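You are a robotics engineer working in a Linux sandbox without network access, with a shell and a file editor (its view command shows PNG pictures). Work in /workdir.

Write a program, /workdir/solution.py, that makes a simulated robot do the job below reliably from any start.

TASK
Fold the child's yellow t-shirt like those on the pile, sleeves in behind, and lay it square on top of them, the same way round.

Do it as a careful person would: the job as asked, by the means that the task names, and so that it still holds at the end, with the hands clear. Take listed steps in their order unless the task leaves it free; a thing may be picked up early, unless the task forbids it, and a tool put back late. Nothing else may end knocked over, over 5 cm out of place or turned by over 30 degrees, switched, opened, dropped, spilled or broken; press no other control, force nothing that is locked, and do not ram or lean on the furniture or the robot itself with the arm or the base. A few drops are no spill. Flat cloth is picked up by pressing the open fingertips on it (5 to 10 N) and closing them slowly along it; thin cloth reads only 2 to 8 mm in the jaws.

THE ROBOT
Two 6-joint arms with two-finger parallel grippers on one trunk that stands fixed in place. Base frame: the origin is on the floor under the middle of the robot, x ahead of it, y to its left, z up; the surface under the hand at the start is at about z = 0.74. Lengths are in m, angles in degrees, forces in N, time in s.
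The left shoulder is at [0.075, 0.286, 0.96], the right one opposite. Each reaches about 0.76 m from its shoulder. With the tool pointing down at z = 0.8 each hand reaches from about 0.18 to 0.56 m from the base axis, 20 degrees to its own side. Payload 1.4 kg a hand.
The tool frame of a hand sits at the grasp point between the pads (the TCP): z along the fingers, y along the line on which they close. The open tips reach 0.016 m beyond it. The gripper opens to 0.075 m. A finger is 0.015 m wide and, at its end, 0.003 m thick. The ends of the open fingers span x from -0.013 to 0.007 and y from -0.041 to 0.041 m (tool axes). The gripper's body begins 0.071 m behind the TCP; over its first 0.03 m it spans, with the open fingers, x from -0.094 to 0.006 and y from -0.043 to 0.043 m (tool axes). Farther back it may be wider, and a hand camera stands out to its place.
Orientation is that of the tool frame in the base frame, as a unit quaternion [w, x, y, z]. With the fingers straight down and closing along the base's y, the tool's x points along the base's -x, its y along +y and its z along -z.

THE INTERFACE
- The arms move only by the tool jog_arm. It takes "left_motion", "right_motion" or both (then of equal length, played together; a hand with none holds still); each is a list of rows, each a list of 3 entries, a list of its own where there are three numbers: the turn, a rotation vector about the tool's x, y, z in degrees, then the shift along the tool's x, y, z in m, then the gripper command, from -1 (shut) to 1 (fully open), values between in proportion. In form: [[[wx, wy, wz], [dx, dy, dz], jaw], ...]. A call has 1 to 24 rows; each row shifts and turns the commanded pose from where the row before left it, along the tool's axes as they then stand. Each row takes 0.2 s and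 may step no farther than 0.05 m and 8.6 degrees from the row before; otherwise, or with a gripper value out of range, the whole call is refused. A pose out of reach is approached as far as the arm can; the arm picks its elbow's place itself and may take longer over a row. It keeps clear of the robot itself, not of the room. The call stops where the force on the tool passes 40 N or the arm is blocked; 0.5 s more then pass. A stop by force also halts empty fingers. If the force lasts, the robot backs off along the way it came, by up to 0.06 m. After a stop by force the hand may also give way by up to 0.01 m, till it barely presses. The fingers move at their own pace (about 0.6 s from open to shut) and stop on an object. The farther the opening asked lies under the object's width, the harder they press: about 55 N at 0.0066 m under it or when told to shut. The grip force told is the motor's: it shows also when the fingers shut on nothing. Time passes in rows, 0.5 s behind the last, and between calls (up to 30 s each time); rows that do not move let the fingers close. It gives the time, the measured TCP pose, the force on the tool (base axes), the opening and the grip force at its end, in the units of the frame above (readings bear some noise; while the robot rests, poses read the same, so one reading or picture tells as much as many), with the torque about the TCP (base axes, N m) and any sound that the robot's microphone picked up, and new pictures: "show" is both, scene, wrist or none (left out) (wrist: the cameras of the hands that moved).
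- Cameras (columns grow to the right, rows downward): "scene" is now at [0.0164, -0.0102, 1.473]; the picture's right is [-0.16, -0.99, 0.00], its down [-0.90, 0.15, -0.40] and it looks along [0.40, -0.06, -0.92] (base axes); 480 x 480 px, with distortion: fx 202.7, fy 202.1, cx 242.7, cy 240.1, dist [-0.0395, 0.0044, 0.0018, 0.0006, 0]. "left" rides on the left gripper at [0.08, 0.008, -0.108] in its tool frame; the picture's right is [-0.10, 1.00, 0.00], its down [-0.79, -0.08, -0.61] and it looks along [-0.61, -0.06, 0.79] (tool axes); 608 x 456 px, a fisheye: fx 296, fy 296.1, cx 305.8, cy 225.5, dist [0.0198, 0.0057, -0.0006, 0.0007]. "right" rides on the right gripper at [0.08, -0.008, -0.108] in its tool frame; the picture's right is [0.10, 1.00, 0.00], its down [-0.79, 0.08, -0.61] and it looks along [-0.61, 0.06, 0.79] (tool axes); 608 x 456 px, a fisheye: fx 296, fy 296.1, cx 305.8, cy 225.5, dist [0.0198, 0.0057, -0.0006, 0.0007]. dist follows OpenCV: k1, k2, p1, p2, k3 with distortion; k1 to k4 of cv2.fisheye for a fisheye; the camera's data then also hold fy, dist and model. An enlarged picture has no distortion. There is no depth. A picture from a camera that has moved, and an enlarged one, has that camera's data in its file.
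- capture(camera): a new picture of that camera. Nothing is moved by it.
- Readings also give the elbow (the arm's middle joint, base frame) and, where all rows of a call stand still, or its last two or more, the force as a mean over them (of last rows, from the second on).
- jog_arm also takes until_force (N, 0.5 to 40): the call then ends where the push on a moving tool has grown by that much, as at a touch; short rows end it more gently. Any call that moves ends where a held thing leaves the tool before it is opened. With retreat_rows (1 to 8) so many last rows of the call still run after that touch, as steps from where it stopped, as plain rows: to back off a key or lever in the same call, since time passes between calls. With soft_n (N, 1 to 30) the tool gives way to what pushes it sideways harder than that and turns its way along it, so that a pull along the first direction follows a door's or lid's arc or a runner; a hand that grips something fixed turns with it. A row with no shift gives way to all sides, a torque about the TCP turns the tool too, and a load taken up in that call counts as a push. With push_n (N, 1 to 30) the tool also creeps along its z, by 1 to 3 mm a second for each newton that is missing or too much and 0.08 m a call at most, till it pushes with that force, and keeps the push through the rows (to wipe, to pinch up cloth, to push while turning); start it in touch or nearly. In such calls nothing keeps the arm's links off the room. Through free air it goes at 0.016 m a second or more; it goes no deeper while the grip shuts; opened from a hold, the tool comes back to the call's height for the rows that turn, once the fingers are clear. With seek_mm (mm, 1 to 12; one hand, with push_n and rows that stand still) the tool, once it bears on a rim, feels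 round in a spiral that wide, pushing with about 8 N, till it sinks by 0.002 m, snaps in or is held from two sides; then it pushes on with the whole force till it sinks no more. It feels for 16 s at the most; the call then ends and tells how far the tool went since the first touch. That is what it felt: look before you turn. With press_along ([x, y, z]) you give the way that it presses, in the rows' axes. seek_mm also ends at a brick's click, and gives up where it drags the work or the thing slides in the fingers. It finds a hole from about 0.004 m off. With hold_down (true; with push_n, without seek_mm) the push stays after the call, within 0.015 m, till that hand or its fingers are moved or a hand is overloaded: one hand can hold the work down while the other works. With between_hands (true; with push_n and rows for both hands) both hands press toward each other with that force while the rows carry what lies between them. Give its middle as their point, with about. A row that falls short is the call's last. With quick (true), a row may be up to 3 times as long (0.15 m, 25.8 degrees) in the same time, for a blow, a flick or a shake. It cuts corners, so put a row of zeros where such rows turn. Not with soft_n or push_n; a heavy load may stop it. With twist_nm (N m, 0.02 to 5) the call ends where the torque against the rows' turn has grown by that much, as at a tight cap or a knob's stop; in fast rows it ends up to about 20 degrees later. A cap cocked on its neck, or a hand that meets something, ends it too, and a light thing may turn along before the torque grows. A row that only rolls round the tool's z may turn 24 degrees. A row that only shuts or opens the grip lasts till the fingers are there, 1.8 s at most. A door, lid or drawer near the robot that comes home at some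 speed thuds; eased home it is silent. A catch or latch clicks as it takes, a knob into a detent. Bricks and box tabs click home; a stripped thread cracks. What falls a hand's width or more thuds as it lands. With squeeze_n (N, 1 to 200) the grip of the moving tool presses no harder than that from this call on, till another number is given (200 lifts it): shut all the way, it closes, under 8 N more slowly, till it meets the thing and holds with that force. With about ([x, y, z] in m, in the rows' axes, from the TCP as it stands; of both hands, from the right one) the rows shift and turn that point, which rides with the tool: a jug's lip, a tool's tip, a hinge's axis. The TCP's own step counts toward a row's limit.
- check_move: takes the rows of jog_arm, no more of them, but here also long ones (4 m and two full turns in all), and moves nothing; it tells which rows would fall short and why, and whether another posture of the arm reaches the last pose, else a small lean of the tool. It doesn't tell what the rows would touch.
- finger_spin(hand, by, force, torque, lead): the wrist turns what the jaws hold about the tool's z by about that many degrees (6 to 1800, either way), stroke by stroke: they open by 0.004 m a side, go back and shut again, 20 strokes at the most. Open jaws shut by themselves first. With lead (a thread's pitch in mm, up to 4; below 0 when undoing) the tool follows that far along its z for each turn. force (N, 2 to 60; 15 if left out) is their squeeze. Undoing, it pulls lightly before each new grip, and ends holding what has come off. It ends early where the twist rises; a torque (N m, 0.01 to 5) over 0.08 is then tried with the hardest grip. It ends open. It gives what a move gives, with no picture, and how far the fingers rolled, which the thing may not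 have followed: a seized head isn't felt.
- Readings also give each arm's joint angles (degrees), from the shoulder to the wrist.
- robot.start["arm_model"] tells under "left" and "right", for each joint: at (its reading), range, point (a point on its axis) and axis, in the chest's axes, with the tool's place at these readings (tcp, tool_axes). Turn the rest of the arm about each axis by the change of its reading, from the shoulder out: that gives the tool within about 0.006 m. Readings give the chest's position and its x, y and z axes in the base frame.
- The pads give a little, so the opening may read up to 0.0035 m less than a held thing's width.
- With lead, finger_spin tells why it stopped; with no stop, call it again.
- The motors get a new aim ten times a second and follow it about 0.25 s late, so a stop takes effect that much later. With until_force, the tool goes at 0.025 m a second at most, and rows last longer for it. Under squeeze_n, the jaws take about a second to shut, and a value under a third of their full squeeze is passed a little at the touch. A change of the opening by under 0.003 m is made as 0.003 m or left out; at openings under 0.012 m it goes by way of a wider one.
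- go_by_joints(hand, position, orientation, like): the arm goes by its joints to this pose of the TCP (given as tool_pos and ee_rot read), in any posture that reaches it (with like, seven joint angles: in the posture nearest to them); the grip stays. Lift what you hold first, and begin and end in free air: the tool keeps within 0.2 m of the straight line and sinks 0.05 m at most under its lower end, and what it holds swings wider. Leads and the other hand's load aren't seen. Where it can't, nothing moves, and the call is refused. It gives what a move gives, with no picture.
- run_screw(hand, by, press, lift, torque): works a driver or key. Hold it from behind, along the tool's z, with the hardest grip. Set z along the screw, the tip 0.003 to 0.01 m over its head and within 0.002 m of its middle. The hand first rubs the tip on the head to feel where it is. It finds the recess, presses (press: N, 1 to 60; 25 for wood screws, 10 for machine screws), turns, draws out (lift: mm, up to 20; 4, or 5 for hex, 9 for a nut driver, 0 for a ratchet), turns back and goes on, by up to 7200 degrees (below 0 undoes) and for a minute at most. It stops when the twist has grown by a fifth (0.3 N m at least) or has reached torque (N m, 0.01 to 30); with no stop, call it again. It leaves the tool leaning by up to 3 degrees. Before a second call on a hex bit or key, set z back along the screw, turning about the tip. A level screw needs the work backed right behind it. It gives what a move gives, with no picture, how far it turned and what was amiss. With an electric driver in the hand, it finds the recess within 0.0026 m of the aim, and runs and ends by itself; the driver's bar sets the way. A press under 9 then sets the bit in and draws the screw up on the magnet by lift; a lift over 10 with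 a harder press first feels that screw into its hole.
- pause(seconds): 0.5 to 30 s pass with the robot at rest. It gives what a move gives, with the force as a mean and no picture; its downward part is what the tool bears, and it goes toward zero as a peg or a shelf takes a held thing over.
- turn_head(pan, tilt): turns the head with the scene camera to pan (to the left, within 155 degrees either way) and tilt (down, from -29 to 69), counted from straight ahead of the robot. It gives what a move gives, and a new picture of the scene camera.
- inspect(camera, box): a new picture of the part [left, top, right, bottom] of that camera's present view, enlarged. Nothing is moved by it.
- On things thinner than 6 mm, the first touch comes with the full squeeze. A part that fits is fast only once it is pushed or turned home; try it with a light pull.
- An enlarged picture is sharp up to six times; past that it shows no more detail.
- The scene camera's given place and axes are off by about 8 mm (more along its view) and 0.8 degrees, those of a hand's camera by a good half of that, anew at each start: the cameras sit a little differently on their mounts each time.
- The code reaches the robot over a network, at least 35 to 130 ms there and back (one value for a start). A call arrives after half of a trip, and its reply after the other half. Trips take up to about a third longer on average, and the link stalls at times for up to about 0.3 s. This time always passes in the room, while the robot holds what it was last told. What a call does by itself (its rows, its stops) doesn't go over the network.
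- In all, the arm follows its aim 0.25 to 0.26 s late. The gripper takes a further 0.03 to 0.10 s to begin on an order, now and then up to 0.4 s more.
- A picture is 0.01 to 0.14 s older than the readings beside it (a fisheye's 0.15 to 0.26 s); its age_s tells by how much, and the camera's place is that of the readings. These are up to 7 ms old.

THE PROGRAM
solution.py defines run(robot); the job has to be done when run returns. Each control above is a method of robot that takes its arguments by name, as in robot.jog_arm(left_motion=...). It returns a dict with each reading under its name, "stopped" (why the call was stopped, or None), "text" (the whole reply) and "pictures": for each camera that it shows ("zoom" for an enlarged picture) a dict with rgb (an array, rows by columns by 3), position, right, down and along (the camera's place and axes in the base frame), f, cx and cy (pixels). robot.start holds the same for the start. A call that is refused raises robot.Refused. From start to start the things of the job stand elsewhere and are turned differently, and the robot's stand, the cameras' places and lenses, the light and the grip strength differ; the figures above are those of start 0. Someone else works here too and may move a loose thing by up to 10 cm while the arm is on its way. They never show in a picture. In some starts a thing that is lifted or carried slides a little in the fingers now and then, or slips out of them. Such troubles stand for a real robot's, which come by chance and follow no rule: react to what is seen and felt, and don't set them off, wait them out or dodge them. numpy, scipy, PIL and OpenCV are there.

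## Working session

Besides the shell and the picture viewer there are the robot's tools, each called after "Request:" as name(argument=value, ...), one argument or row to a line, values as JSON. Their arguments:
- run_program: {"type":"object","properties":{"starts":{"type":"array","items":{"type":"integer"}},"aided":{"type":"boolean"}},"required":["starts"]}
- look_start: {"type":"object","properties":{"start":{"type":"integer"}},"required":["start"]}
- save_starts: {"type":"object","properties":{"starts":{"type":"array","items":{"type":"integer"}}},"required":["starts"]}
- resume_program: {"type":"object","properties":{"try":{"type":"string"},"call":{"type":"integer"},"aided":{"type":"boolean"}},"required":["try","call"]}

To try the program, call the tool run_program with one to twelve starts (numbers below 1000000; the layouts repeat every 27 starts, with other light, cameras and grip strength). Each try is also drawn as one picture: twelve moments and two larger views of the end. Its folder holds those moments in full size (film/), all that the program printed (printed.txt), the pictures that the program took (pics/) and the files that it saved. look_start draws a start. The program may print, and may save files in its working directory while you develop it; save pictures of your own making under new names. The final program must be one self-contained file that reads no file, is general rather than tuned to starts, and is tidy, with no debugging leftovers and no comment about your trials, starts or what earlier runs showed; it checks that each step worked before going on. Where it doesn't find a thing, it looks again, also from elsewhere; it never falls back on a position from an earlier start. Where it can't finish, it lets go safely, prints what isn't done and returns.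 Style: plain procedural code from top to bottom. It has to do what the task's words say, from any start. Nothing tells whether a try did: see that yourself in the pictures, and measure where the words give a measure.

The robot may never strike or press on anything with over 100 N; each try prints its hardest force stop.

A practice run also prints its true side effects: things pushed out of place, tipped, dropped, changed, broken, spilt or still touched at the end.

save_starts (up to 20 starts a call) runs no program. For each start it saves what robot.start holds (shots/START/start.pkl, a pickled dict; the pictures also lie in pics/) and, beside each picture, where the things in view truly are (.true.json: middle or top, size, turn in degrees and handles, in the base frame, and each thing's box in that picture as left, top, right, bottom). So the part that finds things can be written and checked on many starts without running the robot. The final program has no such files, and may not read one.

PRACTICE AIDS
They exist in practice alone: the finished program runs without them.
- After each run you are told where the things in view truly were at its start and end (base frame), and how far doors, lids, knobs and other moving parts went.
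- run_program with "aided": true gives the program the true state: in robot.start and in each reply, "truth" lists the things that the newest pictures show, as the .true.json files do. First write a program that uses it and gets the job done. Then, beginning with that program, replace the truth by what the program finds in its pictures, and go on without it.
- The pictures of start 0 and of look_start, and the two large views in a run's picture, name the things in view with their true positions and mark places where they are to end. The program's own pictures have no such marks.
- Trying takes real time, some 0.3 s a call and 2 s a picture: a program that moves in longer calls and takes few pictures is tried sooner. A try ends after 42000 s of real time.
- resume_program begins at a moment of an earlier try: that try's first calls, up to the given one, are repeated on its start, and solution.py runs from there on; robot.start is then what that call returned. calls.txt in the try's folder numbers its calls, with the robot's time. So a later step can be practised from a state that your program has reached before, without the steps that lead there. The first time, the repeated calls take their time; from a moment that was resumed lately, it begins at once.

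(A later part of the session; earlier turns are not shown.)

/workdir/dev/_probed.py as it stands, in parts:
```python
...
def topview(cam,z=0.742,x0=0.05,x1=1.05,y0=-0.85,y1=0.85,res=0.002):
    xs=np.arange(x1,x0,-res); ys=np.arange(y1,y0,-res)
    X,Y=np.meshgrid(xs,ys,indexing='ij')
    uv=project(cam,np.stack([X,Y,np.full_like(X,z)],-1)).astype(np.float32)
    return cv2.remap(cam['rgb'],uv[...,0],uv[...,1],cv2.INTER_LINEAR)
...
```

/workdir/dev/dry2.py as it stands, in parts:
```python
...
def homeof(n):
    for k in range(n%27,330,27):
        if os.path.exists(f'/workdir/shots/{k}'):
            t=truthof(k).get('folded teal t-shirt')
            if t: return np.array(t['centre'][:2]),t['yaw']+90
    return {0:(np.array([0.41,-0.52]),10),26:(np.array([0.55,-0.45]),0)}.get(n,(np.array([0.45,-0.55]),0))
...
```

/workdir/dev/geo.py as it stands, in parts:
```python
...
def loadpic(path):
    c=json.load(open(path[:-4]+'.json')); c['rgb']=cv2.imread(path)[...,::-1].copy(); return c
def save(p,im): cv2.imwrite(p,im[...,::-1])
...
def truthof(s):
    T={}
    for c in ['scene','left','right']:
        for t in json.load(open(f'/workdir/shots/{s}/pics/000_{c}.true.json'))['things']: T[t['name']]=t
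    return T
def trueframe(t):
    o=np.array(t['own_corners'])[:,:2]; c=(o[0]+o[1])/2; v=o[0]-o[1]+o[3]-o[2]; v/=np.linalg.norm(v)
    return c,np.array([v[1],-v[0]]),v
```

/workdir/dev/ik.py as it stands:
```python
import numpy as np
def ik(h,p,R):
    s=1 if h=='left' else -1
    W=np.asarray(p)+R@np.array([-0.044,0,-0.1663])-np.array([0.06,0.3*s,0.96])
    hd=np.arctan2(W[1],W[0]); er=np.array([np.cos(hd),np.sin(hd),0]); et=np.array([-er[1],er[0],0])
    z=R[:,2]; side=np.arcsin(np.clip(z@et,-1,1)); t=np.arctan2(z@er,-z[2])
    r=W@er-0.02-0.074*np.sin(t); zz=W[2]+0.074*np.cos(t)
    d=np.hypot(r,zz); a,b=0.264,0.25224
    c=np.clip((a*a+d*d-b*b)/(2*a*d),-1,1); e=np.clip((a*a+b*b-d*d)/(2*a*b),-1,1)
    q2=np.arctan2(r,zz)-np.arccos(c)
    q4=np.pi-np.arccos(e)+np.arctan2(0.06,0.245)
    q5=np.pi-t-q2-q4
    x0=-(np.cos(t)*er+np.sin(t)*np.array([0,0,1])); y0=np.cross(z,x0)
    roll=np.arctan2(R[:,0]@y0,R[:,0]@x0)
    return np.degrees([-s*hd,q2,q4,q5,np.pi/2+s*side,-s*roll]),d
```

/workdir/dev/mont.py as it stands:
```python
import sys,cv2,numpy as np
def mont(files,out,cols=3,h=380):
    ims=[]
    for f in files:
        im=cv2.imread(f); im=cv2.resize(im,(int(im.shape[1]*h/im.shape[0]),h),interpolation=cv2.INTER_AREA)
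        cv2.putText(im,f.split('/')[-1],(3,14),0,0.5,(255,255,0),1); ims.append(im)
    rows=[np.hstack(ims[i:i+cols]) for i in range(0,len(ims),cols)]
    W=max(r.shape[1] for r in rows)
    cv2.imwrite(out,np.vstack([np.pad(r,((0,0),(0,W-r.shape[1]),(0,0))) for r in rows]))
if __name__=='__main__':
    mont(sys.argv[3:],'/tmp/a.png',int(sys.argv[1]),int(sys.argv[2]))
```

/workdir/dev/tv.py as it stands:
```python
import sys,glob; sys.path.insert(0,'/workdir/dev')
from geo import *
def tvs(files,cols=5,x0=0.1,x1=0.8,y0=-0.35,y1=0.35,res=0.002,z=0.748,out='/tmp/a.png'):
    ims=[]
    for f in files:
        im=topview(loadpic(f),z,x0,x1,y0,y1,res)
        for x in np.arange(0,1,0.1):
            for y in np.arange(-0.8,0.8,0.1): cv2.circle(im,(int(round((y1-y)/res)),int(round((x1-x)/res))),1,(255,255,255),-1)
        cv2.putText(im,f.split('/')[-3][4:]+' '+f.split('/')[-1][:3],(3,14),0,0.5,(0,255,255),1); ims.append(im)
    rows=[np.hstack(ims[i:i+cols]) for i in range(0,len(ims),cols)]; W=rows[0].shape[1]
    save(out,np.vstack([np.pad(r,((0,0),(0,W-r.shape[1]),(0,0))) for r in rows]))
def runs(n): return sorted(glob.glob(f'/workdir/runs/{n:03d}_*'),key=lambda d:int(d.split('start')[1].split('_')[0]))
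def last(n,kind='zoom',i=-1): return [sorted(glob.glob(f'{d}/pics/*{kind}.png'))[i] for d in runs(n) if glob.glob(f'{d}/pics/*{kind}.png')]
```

```bash
cd /workdir; for s in 0 3 5 9 24 4 10 11 17 18 19 23; do echo "== $s $(head -1 runs/026_start$s/log.txt | cut -c9-)"; grep -h "^POKE\|^CARRY\|^UNF\|STOP" runs/026_start$s/log.txt | cut -c1-130; done
```

```text
== 0 0 {}
POKE 0.05 0.08 moved [-6. 59.] 22.4
POKE -0.05 0.08 moved [16. 52.] -17.4
POKE 0.0 0.08 moved [ 6. 73.] -2.2
CARRY [ 347. -258.] 0 > (0.41, -0.16, 52) err [ 9. 18.] 11.4
CARRY [ 419. -142.] 63 > (0.37, -0.14, 85) err [10. -1.] -1.8
CARRY [ 380. -141.] 83 > (0.39, -0.14, 85) err [-7. -7.] 5.0
CARRY [ 383. -147.] 90 > (0.37, -0.14, 85) err [-3. -6.] 1.6
CARRY [ 367. -146.] 87 > (0.41, -0.16, 45) err [ 2. -3.] 0.0
== 3 3 {'force': 5}
POKE 0.05 0.08 moved [-3. 57.] 29.9
POKE -0.05 0.08 moved [18. 60.] -19.7
CARRY [ 323. -253.] -7 > (0.41, -0.16, 52) err [-6. -8.] 8.6
CARRY [ 404. -168.] 61 > (0.37, -0.14, 85) err [13. 10.] 3.6
CARRY [ 383. -130.] 89 > (0.39, -0.14, 85) err [1. 7.] -2.1
CARRY [ 391. -133.] 83 > (0.37, -0.14, 85) err [ 8. 10.] -0.7
CARRY [ 378. -130.] 84 > (0.41, -0.16, 45) err [ 1. -2.] 4.4
#91 jog_arm carry_pile t=187.6 real=765 STOP=stopped in row 5 (left hand): the force on the tool passed its limit at 43 N (the rea
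UNF a move ended short (stopped in row 5 (left hand): the force on the tool passed its limit at 43 N (the readings are from after 
CARRY [ 411. -162.] 49 > (0.41, -0.25, 0) err [ 2. 88.] 50.2
UNF the left arm can't reach [ 0.27 -0.11  0.77]
CARRY [ 412. -162.] 50 > (0.52, -0.25, 0) err [-109.   88.] 49.4
#100 jog_arm carry_pile t=213.5 real=815 STOP=stopped in row 5 (left hand): the force on the tool passed its limit at 40 N (the re
UNF a move ended short (stopped in row 5 (left hand): the force on the tool passed its limit at 40 N (the readings are from after 
CARRY [ 411. -162.] 49 > (0.41, -0.25, 0) err [ 2. 88.] 50.2
== 5 5 {'force': 12}
POKE 0.05 0.08 moved [-3. 54.] 24.8
CARRY [ 326. -260.] 27 > (0.41, -0.16, 52) err [  4. -46.] 3.6
CARRY [ 414. -206.] 56 > (0.37, -0.14, 85) err [24. -0.] -2.6
CARRY [ 394. -140.] 82 > (0.39, -0.14, 85) err [48. -2.] 11.9
CARRY [ 438. -142.] 97 > (0.37, -0.14, 85) err [15.  1.] 1.4
CARRY [ 385. -139.] 86 > (0.41, -0.16, 45) err [ 11. -16.] 0.0
CARRY [ 421. -176.] 45 > (0.41, -0.25, 0) err [11. 19.] -10.9
CARRY [ 421. -231.] -11 > (0.52, -0.25, 0) err [ 6. 17.] 2.3
CARRY [ 526. -233.] 2 > (0.41, -0.25, 0) err [13.  6.] 0.0
== 9 9 {'lean': 35}
POKE 0.05 0.08 moved [-2. 54.] 26.3
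CARRY [ 365. -258.] 0 > (0.41, -0.16, 52) err [-4. -7.] 11.4
CARRY [ 406. -167.] 63 > (0.37, -0.14, 85) err [7. 6.] 2.3
CARRY [ 377. -134.] 87 > (0.39, -0.14, 85) err [-4.  3.] 0.6
CARRY [ 386. -137.] 86 > (0.37, -0.14, 85) err [11. -1.] 3.6
CARRY [ 381. -141.] 89 > (0.41, -0.16, 45) err [ 16. -19.] 1.6
CARRY [ 426. -179.] 47 > (0.41, -0.25, 0) err [14.  4.] -2.7
CARRY [ 424. -246.] -3 > (0.52, -0.25, 0) err [0. 7.] 3.6
CARRY [ 520. -243.] 4 > (0.41, -0.25, 0) err [13.  3.] 0.0
== 24 24 {'lean': 41}
POKE 0.05 0.08 moved [ 3. 35.] 22.6
POKE -0.05 0.08 moved [ 7. 41.] -16.3
POKE 0.0 0.08 moved [ 1. 54.] 6.8
CARRY [ 454. -289.] 8 > (0.41, -0.16, 52) err [  8. -18.] 19.6
CARRY [ 418. -178.] 72 > (0.37, -0.14, 85) err [  8. -17.] 5.0
CARRY [ 378. -157.] 90 > (0.39, -0.14, 85) err [ 93. -59.] -40.0
UNF the left arm can't reach [ 0.6  -0.08  0.77]
CARRY [ 483. -199.] 45 > (0.37, -0.14, 85) err [113. -59.] -40.0
CARRY [ 483. -199.] 45 > (0.41, -0.16, 45) err [26. 10.] 5.2
CARRY [ 436. -150.] 50 > (0.41, -0.25, 0) err [ 29. -19.] -6.7
CARRY [ 439. -269.] -7 > (0.52, -0.25, 0) err [-12.   9.] 0.0
CARRY [ 508. -241.] 0 > (0.41, -0.25, 0) err [ 18. -15.] 3.6
== 4 4 {'touch': False}
POKE 0.05 0.08 moved [ 1. 53.] 19.2
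POKE -0.05 0.08 moved [13. 45.] -22.5
== 10 10 {}
CARRY [ 559. -257.] -5 > (0.42, -0.22, 5) err [33. 12.] 6.3
CARRY [ 453. -208.] 11 > (0.41, -0.16, 52) err [ 6. 14.] 8.3
CARRY [ 416. -146.] 60 > (0.37, -0.14, 85) err [22.  6.] 0.9
CARRY [ 392. -134.] 86 > (0.39, -0.14, 85) err [2. 7.] 5.0
CARRY [ 392. -133.] 90 > (0.37, -0.14, 85) err [12. -1.] 1.3
CARRY [ 382. -141.] 86 > (0.41, -0.16, 45) err [-5.  3.] 5.2
CARRY [ 405. -157.] 50 > (0.41, -0.25, 0) err [8. 6.] 0.0
CARRY [ 418. -244.] 0 > (0.52, -0.25, 0) err [-6. 36.] 0.0
CARRY [ 514. -214.] 0 > (0.41, -0.25, 0) err [ 1. 27.] 0.0
== 11 11 {'force': 5, 'lean': 35}
POKE 0.05 0.08 moved [-15.  53.] 11.5
POKE -0.05 0.08 moved [16. 36.] -17.1
POKE 0.0 0.08 moved [ 8. 70.] -6.1
CARRY [ 374. -270.] -6 > (0.41, -0.16, 52) err [ 1. 11.] -3.2
CARRY [ 411. -149.] 49 > (0.37, -0.14, 85) err [-2. -3.] 2.0
CARRY [ 368. -143.] 87 > (0.39, -0.14, 85) err [-1. -6.] -0.7
CARRY [ 389. -146.] 84 > (0.37, -0.14, 85) err [ 6. -5.] 1.4
CARRY [ 376. -145.] 86 > (0.41, -0.16, 45) err [-5. -7.] 0.0
CARRY [ 406. -167.] 45 > (0.41, -0.25, 0) err [8. 4.] 2.5
CARRY [ 418. -246.] 2 > (0.52, -0.25, 0) err [-11.   3.] 9.5
CARRY [ 509. -247.] 9 > (0.41, -0.25, 0) err [40.  2.] 0.0
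== 17 17 {'force': 12}
POKE 0.05 0.08 moved [-26.  69.] 27.4
POKE -0.05 0.08 moved [18. 72.] -15.8
CARRY [ 443. -241.] 0 > (0.41, -0.16, 52) err [ 5. 32.] -4.5
#57 jog_arm carry_pile t=120.4 real=790 STOP=stopped in row 18 (left hand): the force on the tool passed its limit at 40 N (the re
CARRY [ 415. -128.] 47 > (0.37, -0.14, 85) err [42. 22.] -9.0
CARRY [ 412. -118.] 76 > (0.39, -0.14, 85) err [10. 13.] 5.0
CARRY [ 400. -127.] 90 > (0.37, -0.14, 85) err [ 2. 13.] 1.8
CARRY [ 372. -127.] 87 > (0.41, -0.16, 45) err [-0. 24.] 0.0
#99 jog_arm carry_pile t=209.2 real=1001 STOP=stopped in row 14 (left hand): the force on the tool passed its limit at 40 N (the r
CARRY [ 410. -136.] 45 > (0.41, -0.25, 0) err [11. 52.] 5.2
CARRY [ 421. -198.] 5 > (0.52, -0.25, 0) err [14. 22.] 0.0
CARRY [ 534. -228.] 0 > (0.41, -0.25, 0) err [25. 22.] -3.2
== 18 18 {}
POKE 0.05 0.08 moved [-1. 35.] 22.6
POKE -0.05 0.08 moved [15. 46.] -10.7
POKE 0.0 0.08 moved [ 4. 64.] -0.3
CARRY [ 561. -256.] 9 > (0.42, -0.22, 5) err [ 31. -12.] 4.5
CARRY [ 451. -232.] 9 > (0.41, -0.16, 52) err [  8. -15.] 11.1
CARRY [ 418. -175.] 63 > (0.37, -0.14, 85) err [  1. -11.] 5.0
CARRY [ 371. -151.] 90 > (0.39, -0.14, 85) err [  0. -14.] 0.2
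CARRY [ 390. -154.] 85 > (0.37, -0.14, 85) err [ -0. -13.] 3.0
CARRY [ 370. -153.] 88 > (0.41, -0.16, 45) err [-4. -3.] -18.4
CARRY [ 406. -163.] 27 > (0.41, -0.25, 0) err [13. -9.] 0.0
CARRY [ 423. -259.] 0 > (0.52, -0.25, 0) err [-5. -9.] -4.2
CARRY [ 515. -259.] -4 > (0.41, -0.25, 0) err [ 36. -13.] -0.0
== 19 19 {'touch': False, 'force': 5}
CARRY [ 508. -265.] 14 > (0.42, -0.22, 5) err [ 40. -13.] -5.0
CARRY [ 460. -233.] 0 > (0.41, -0.16, 52) err [12. 27.] 5.3
CARRY [ 422. -133.] 57 > (0.37, -0.14, 85) err [ 14. -18.] 5.0
CARRY [ 384. -158.] 90 > (0.39, -0.14, 85) err [  4. -11.] 1.4
CARRY [ 394. -151.] 86 > (0.37, -0.14, 85) err [ 11. -12.] 0.2
CARRY [ 381. -152.] 85 > (0.41, -0.16, 45) err [ -4. -19.] 14.0
UNF the left arm can't reach [ 0.28 -0.11  0.81]
CARRY [ 406. -179.] 59 > (0.41, -0.25, 0) err [-4. 71.] 59.0
UNF the left arm can't reach [ 0.25 -0.15  0.81]
CARRY [ 406. -179.] 59 > (0.52, -0.25, 0) err [-114.   71.] 59.0
UNF the left arm can't reach [ 0.28 -0.11  0.81]
CARRY [ 406. -179.] 59 > (0.41, -0.25, 0) err [-4. 71.] 59.0
== 23 23 {}
CARRY [ 350. -256.] 9 > (0.41, -0.16, 52) err [-22.   2.] 7.0
CARRY [ 388. -158.] 59 > (0.37, -0.14, 85) err [10.  3.] 5.0
CARRY [ 380. -137.] 90 > (0.39, -0.14, 85) err [14.  5.] 5.0
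#57 jog_arm carry_pile t=112.8 real=559 STOP=stopped in row 13 (left hand): the force on the tool passed its limit at 40 N (the re
CARRY [ 404. -135.] 90 > (0.37, -0.14, 85) err [18. 41.] 2.8
#67 jog_arm carry_pile t=132.9 real=612 STOP=stopped in row 12 (left hand): the force on the tool passed its limit at 40 N (the re
CARRY [388. -99.] 88 > (0.41, -0.16, 45) err [37. 12.] 8.1
CARRY [ 447. -148.] 53 > (0.41, -0.25, 0) err [53.  3.] 9.5
UNF a move ended short (no way there)
CARRY [ 463. -247.] 9 > (0.52, -0.25, 0) err [-11.   9.] -10.0
CARRY [ 509. -241.] -10 > (0.41, -0.25, 0) err [94.  2.] -4.8
```

```bash
cd /workdir && cat > dev/seq.py <<'EOF'
import sys; sys.path.insert(0,'/workdir/dev')
from tv import *
n=int(sys.argv[1]); ss=sys.argv[2:]; rows=[]
for s in ss:
    z=sorted(glob.glob(f'/workdir/runs/{n:03d}_start{s}/pics/*zoom.png'))
    ims=[]
    for f in z[-12:]:
        im=topview(loadpic(f),0.77,0.2,0.7,-0.5,0.05,0.0034)
        cv2.putText(im,s+' '+f.split('/')[-1][:3],(3,12),0,0.4,(0,255,255),1); ims.append(im)
    rows.append(np.hstack(ims+[ims[0]*0]*(12-len(ims))))
save('/tmp/a.png',np.vstack(rows))
EOF
python3 dev/seq.py 26 0 3 5 9 24 4 10 11 17 18 19 23
```

```text
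(no output)
```

View /tmp/a.png

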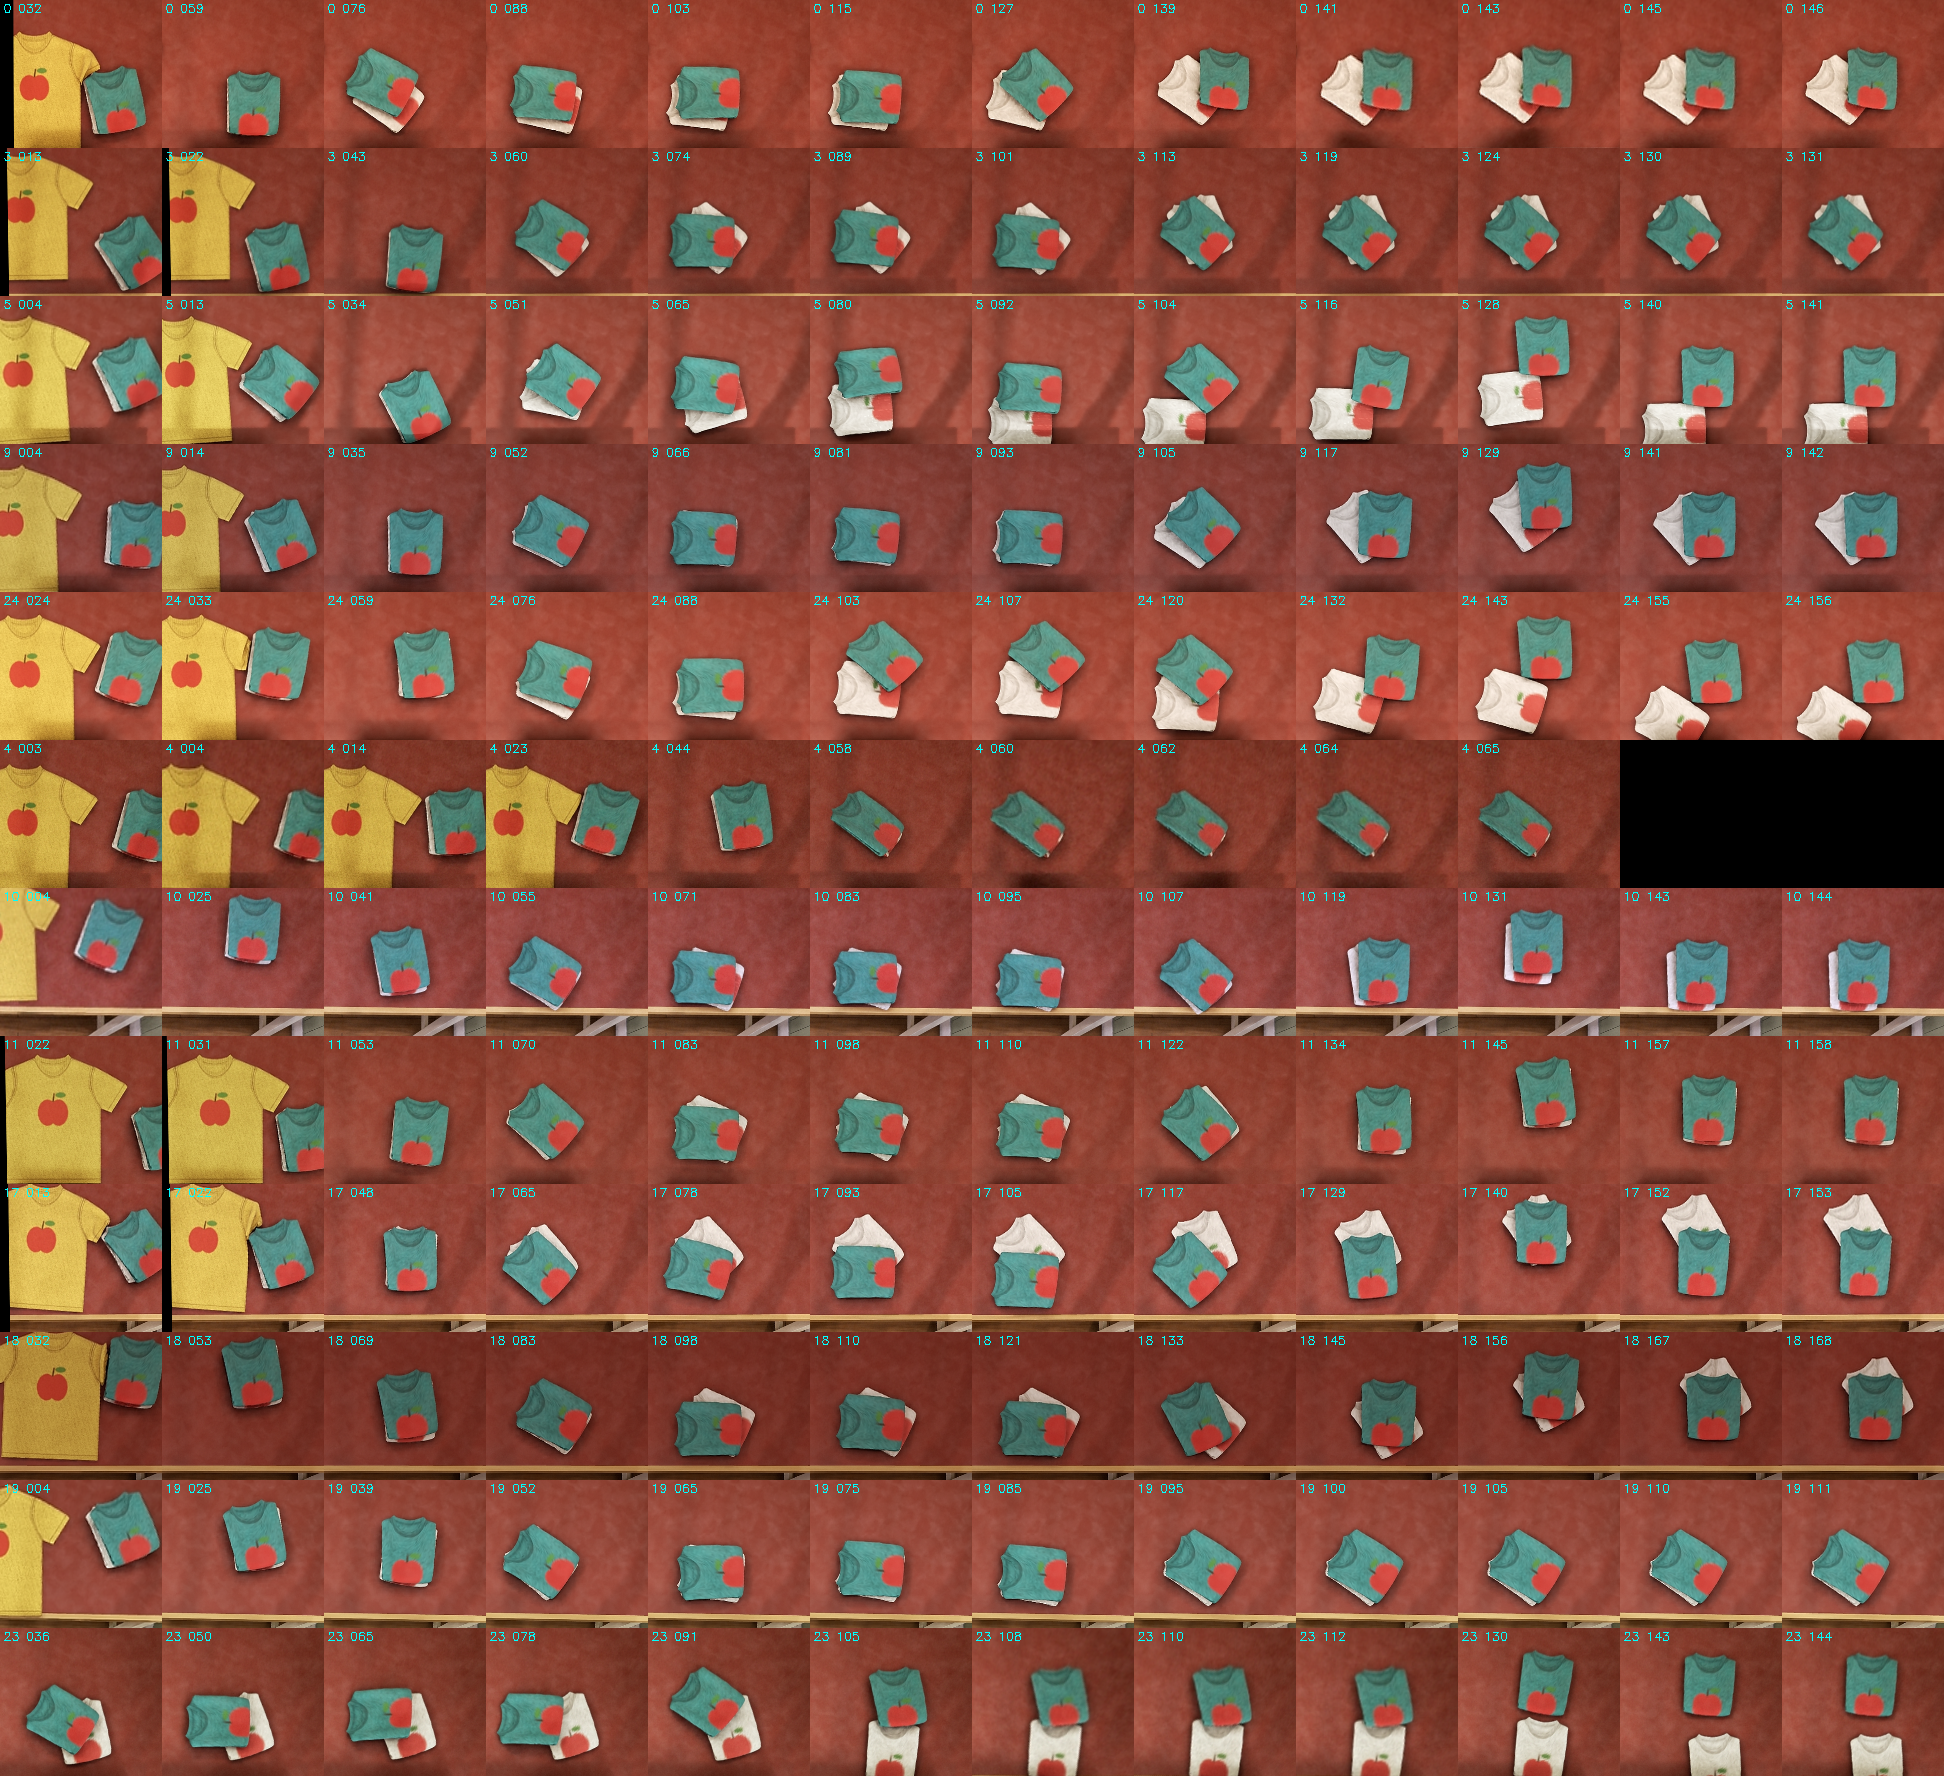

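```bash
cd /workdir && python3 dev/mont.py 3 560 runs/026_start4/pics/044_zoom.png runs/026_start4/pics/058_zoom.png runs/026_start4/film/0[89]*.png runs/026_start4/film/1[01]*.png; grep -A40 "carry_pile" runs/026_start4/log.txt | head -42 | cut -c1-140
```

```text
#35 jog_arm carry_pile t=74.8 real=556
     l p=[ 0.406 -0.112  0.867] e=[-5.  4. -1.] rot=[ 2.  0. -0.] F=[-0.3, 0.5, 0.5] w=0.0
     r p=[ 0.454 -0.427  0.864] e=[-5.  1. -1.] rot=[-2.  1. -0.] F=[-2.5, 2.1, -0.2] w=0.0
#36 jog_arm carry_pile t=76.4 real=560
     l p=[ 0.415 -0.138  0.773] e=[ 1. -7.  4.] rot=[-1. -0. -0.] F=[-2.0, 1.3, 1.4] w=0.0
     r p=[ 0.46  -0.406  0.773] e=[2. 8. 5.] rot=[ 2. -2.  1.] F=[-2.3, 1.3, 1.2] w=0.0
#37 jog_arm carry_pile t=77.4 real=563
     l p=[ 0.42  -0.161  0.769] e=[ 2. -5.  6.] rot=[-2. -1. -0.] F=[-2.2, 2.1, 1.3] w=0.0
     r p=[ 0.454 -0.387  0.763] e=[-1.  2.  1.] rot=[1. 0. 0.] F=[-3.4, 2.1, 0.1] w=0.0
#38 jog_arm carry_pile t=79.8 real=572
     l p=[ 0.421 -0.179  0.761] e=[  1. -18.  -8.] rot=[2. 1. 0.] F=[-3.4, 7.7, 3.0] w=0.0
     r p=[ 0.447 -0.369  0.757] e=[-7. 18. -6.] rot=[-2.  1.  1.] F=[2.4, -6.4, 0.4] w=0.0
#39 jog_arm carry_pile t=83.3 real=587
     l p=[ 0.345 -0.143  0.764] e=[ 22. -33.   2.] rot=[-2. -1. -0.] F=[-1.0, 1.1, -0.1] w=0.0
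     r p=[ 0.46  -0.191  0.761] e=[-19.  31.   6.] rot=[ 2.  1. -1.] F=[3.3, -0.1, -1.1] w=0.0
#40 pause carry_pile t=84.9 real=594
     l p=[ 0.346 -0.143  0.764] F=[-0.9, 1.6, 1.2]
     r p=[ 0.46  -0.191  0.761] F=[3.4, -0.2, -1.4]
#41 jog_arm carry_pile t=85.9 real=598
     l p=[ 0.305 -0.073  0.763] e=[ 5.  3. -4.] rot=[ 2. -1.  1.] F=[0.9, -0.3, 0.1] w=0.0
     r p=[ 0.516 -0.245  0.77 ] e=[6. 4. 3.] rot=[ 1. -2. -0.] F=[-3.1, 0.2, 0.8] w=0.0
#42 jog_arm carry_pile t=87.1 real=601
     l p=[ 0.285 -0.079  0.879] e=[ -2. -10.  11.] rot=[-5.  0. -1.] F=[0.1, 0.4, -1.6] w=0.0
     r p=[ 0.519 -0.259  0.864] e=[-1. -1. -4.] rot=[-1.  1. -0.] F=[-0.7, 0.4, -0.3] w=0.0
#43 jog_arm stand_aside<carry_pile t=92.5 real=612
     l p=[0.198 0.41  1.005] e=[-2.  3. 22.] rot=[4. 0. 1.] F=[-1.9, -0.4, -0.8] w=0.0
     r p=[ 0.253 -0.524  0.987] e=[ 3. -4.  4.] rot=[-1. -0.  0.] F=[1.7, -1.0, 0.8] w=0.0
#44 jog_arm stand_aside<carry_pile t=94.1 real=616
     l p=[0.145 0.604 1.035] e=[ 2.  4. -2.] rot=[ 1.  0. -2.] F=[-0.8, -1.6, -1.1] w=0.0
     r p=[ 0.152 -0.606  1.007] e=[-1. -1.  2.] rot=[-0.  0.  0.] F=[-0.9, 1.7, -2.0] w=0.0
   > carry_pile ('goal', array([ 0.41, -0.16]), 52)
#45 inspect look<search t=None real=617
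   > find_pile None
#46 turn_head turn_head<search t=95.6 real=620
#47 inspect look<search t=None real=621
   > find_pile None
#48 turn_head turn_head<search t=97.4 real=626
#49 inspect look<search t=None real=627
   > find_pile None
#50 turn_head turn_head<search t=98.9 real=630
#51 inspect look<search t=None real=631
   > find_pile None
```

View /tmp/a.png

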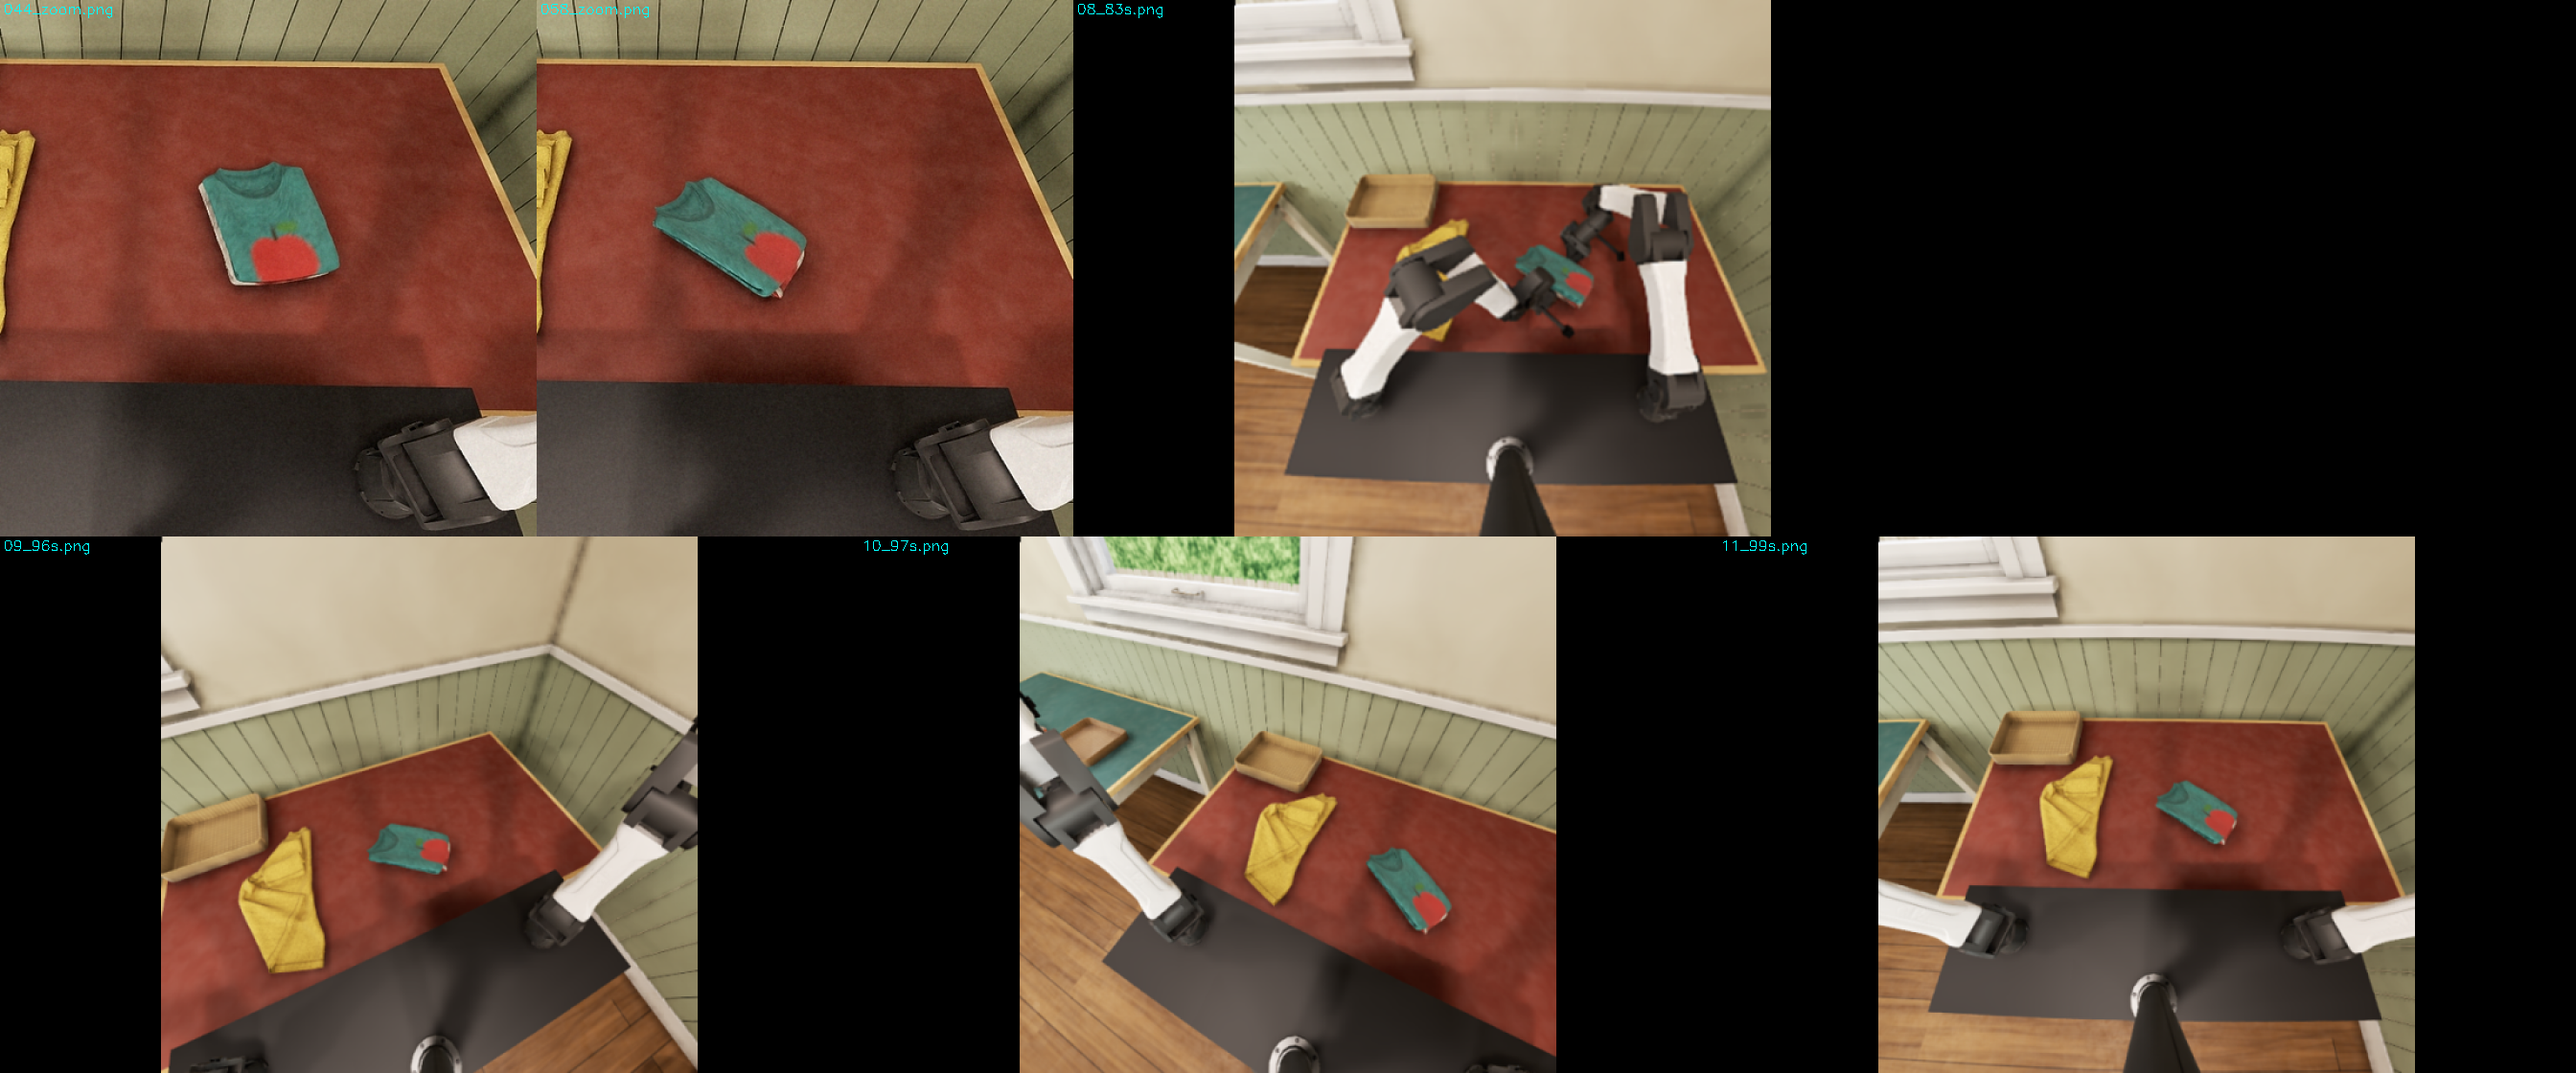

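```bash
cd /workdir && python3 dev/seq.py 25 0 14 24 19 10 && python3 - <<'EOF'
import sys; sys.path.insert(0,'/workdir/dev')
import dry2 as D
from geo import *
for n in range(27):
    c,u,v=trueframe(truthof(n)['yellow t-shirt']); m,h=D.homeof(n)
    print(n,'hem',c.round(3),round(np.degrees(np.arctan2(u[1],u[0]))),'home',m,h,'rel',(m-c).round(3))
EOF
```

```text
0 hem [ 0.168 -0.06 ] 0 home [ 0.407 -0.523] 10.0 rel [ 0.238 -0.464]
1 hem [0.22  0.041] -2 home [ 0.369 -0.398] -3.0 rel [ 0.148 -0.44 ]
2 hem [ 0.268 -0.004] -3 home [ 0.431 -0.464] 29.0 rel [ 0.163 -0.46 ]
3 hem [ 0.256 -0.02 ] 1 home [ 0.354 -0.462] 3.0 rel [ 0.097 -0.442]
4 hem [ 0.19  -0.006] -1 home [ 0.422 -0.437] -15.0 rel [ 0.232 -0.43 ]
5 hem [ 0.208 -0.029] 4 home [ 0.441 -0.393] 25.0 rel [ 0.233 -0.364]
6 hem [ 0.23  -0.012] 1 home [ 0.361 -0.462] -11.0 rel [ 0.131 -0.45 ]
7 hem [ 0.234 -0.048] 0 home [ 0.389 -0.471] 2.0 rel [ 0.155 -0.423]
8 hem [0.22  0.026] 4 home [ 0.35  -0.418] 11.0 rel [ 0.129 -0.444]
9 hem [0.198 0.018] 2 home [ 0.392 -0.407] -4.0 rel [ 0.194 -0.424]
10 hem [0.325 0.088] 2 home [ 0.554 -0.328] -21.0 rel [ 0.229 -0.416]
11 hem [ 0.212 -0.126] 1 home [ 0.414 -0.578] 20.0 rel [ 0.201 -0.452]
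12 hem [ 0.188 -0.038] -5 home [ 0.321 -0.515] -14.0 rel [ 0.132 -0.477]
13 hem [ 0.279 -0.008] -2 home [ 0.418 -0.441] -11.0 rel [ 0.138 -0.433]
14 hem [0.212 0.078] -2 home [ 0.434 -0.3  ] 3.0 rel [ 0.222 -0.378]
15 hem [ 0.258 -0.132] 0 home [ 0.378 -0.508] -7.0 rel [ 0.12  -0.376]
16 hem [ 0.264 -0.104] 0 home [ 0.443 -0.538] -4.0 rel [ 0.178 -0.434]
17 hem [ 0.278 -0.088] -5 home [ 0.529 -0.51 ] 8.0 rel [ 0.251 -0.422]
18 hem [ 0.281 -0.104] -2 home [ 0.532 -0.52 ] -20.0 rel [ 0.251 -0.416]
19 hem [0.246 0.078] 1 home [ 0.538 -0.354] 25.0 rel [ 0.293 -0.432]
20 hem [ 0.204 -0.068] 0 home [ 0.367 -0.455] -5.0 rel [ 0.162 -0.386]
21 hem [ 0.19  -0.036] 4 home [ 0.333 -0.381] 7.0 rel [ 0.143 -0.345]
22 hem [ 0.215 -0.063] -3 home [ 0.365 -0.42 ] -23.0 rel [ 0.15  -0.357]
23 hem [0.252 0.104] -2 home [ 0.366 -0.262] 10.0 rel [ 0.113 -0.366]
24 hem [ 0.178 -0.027] 1 home [ 0.411 -0.443] -24.0 rel [ 0.233 -0.416]
25 hem [0.218 0.042] -2 home [ 0.377 -0.387] -23.0 rel [ 0.16 -0.43]
26 hem [ 0.184 -0.078] 1 home [ 0.474 -0.469] -25.0 rel [ 0.29 -0.39]
```

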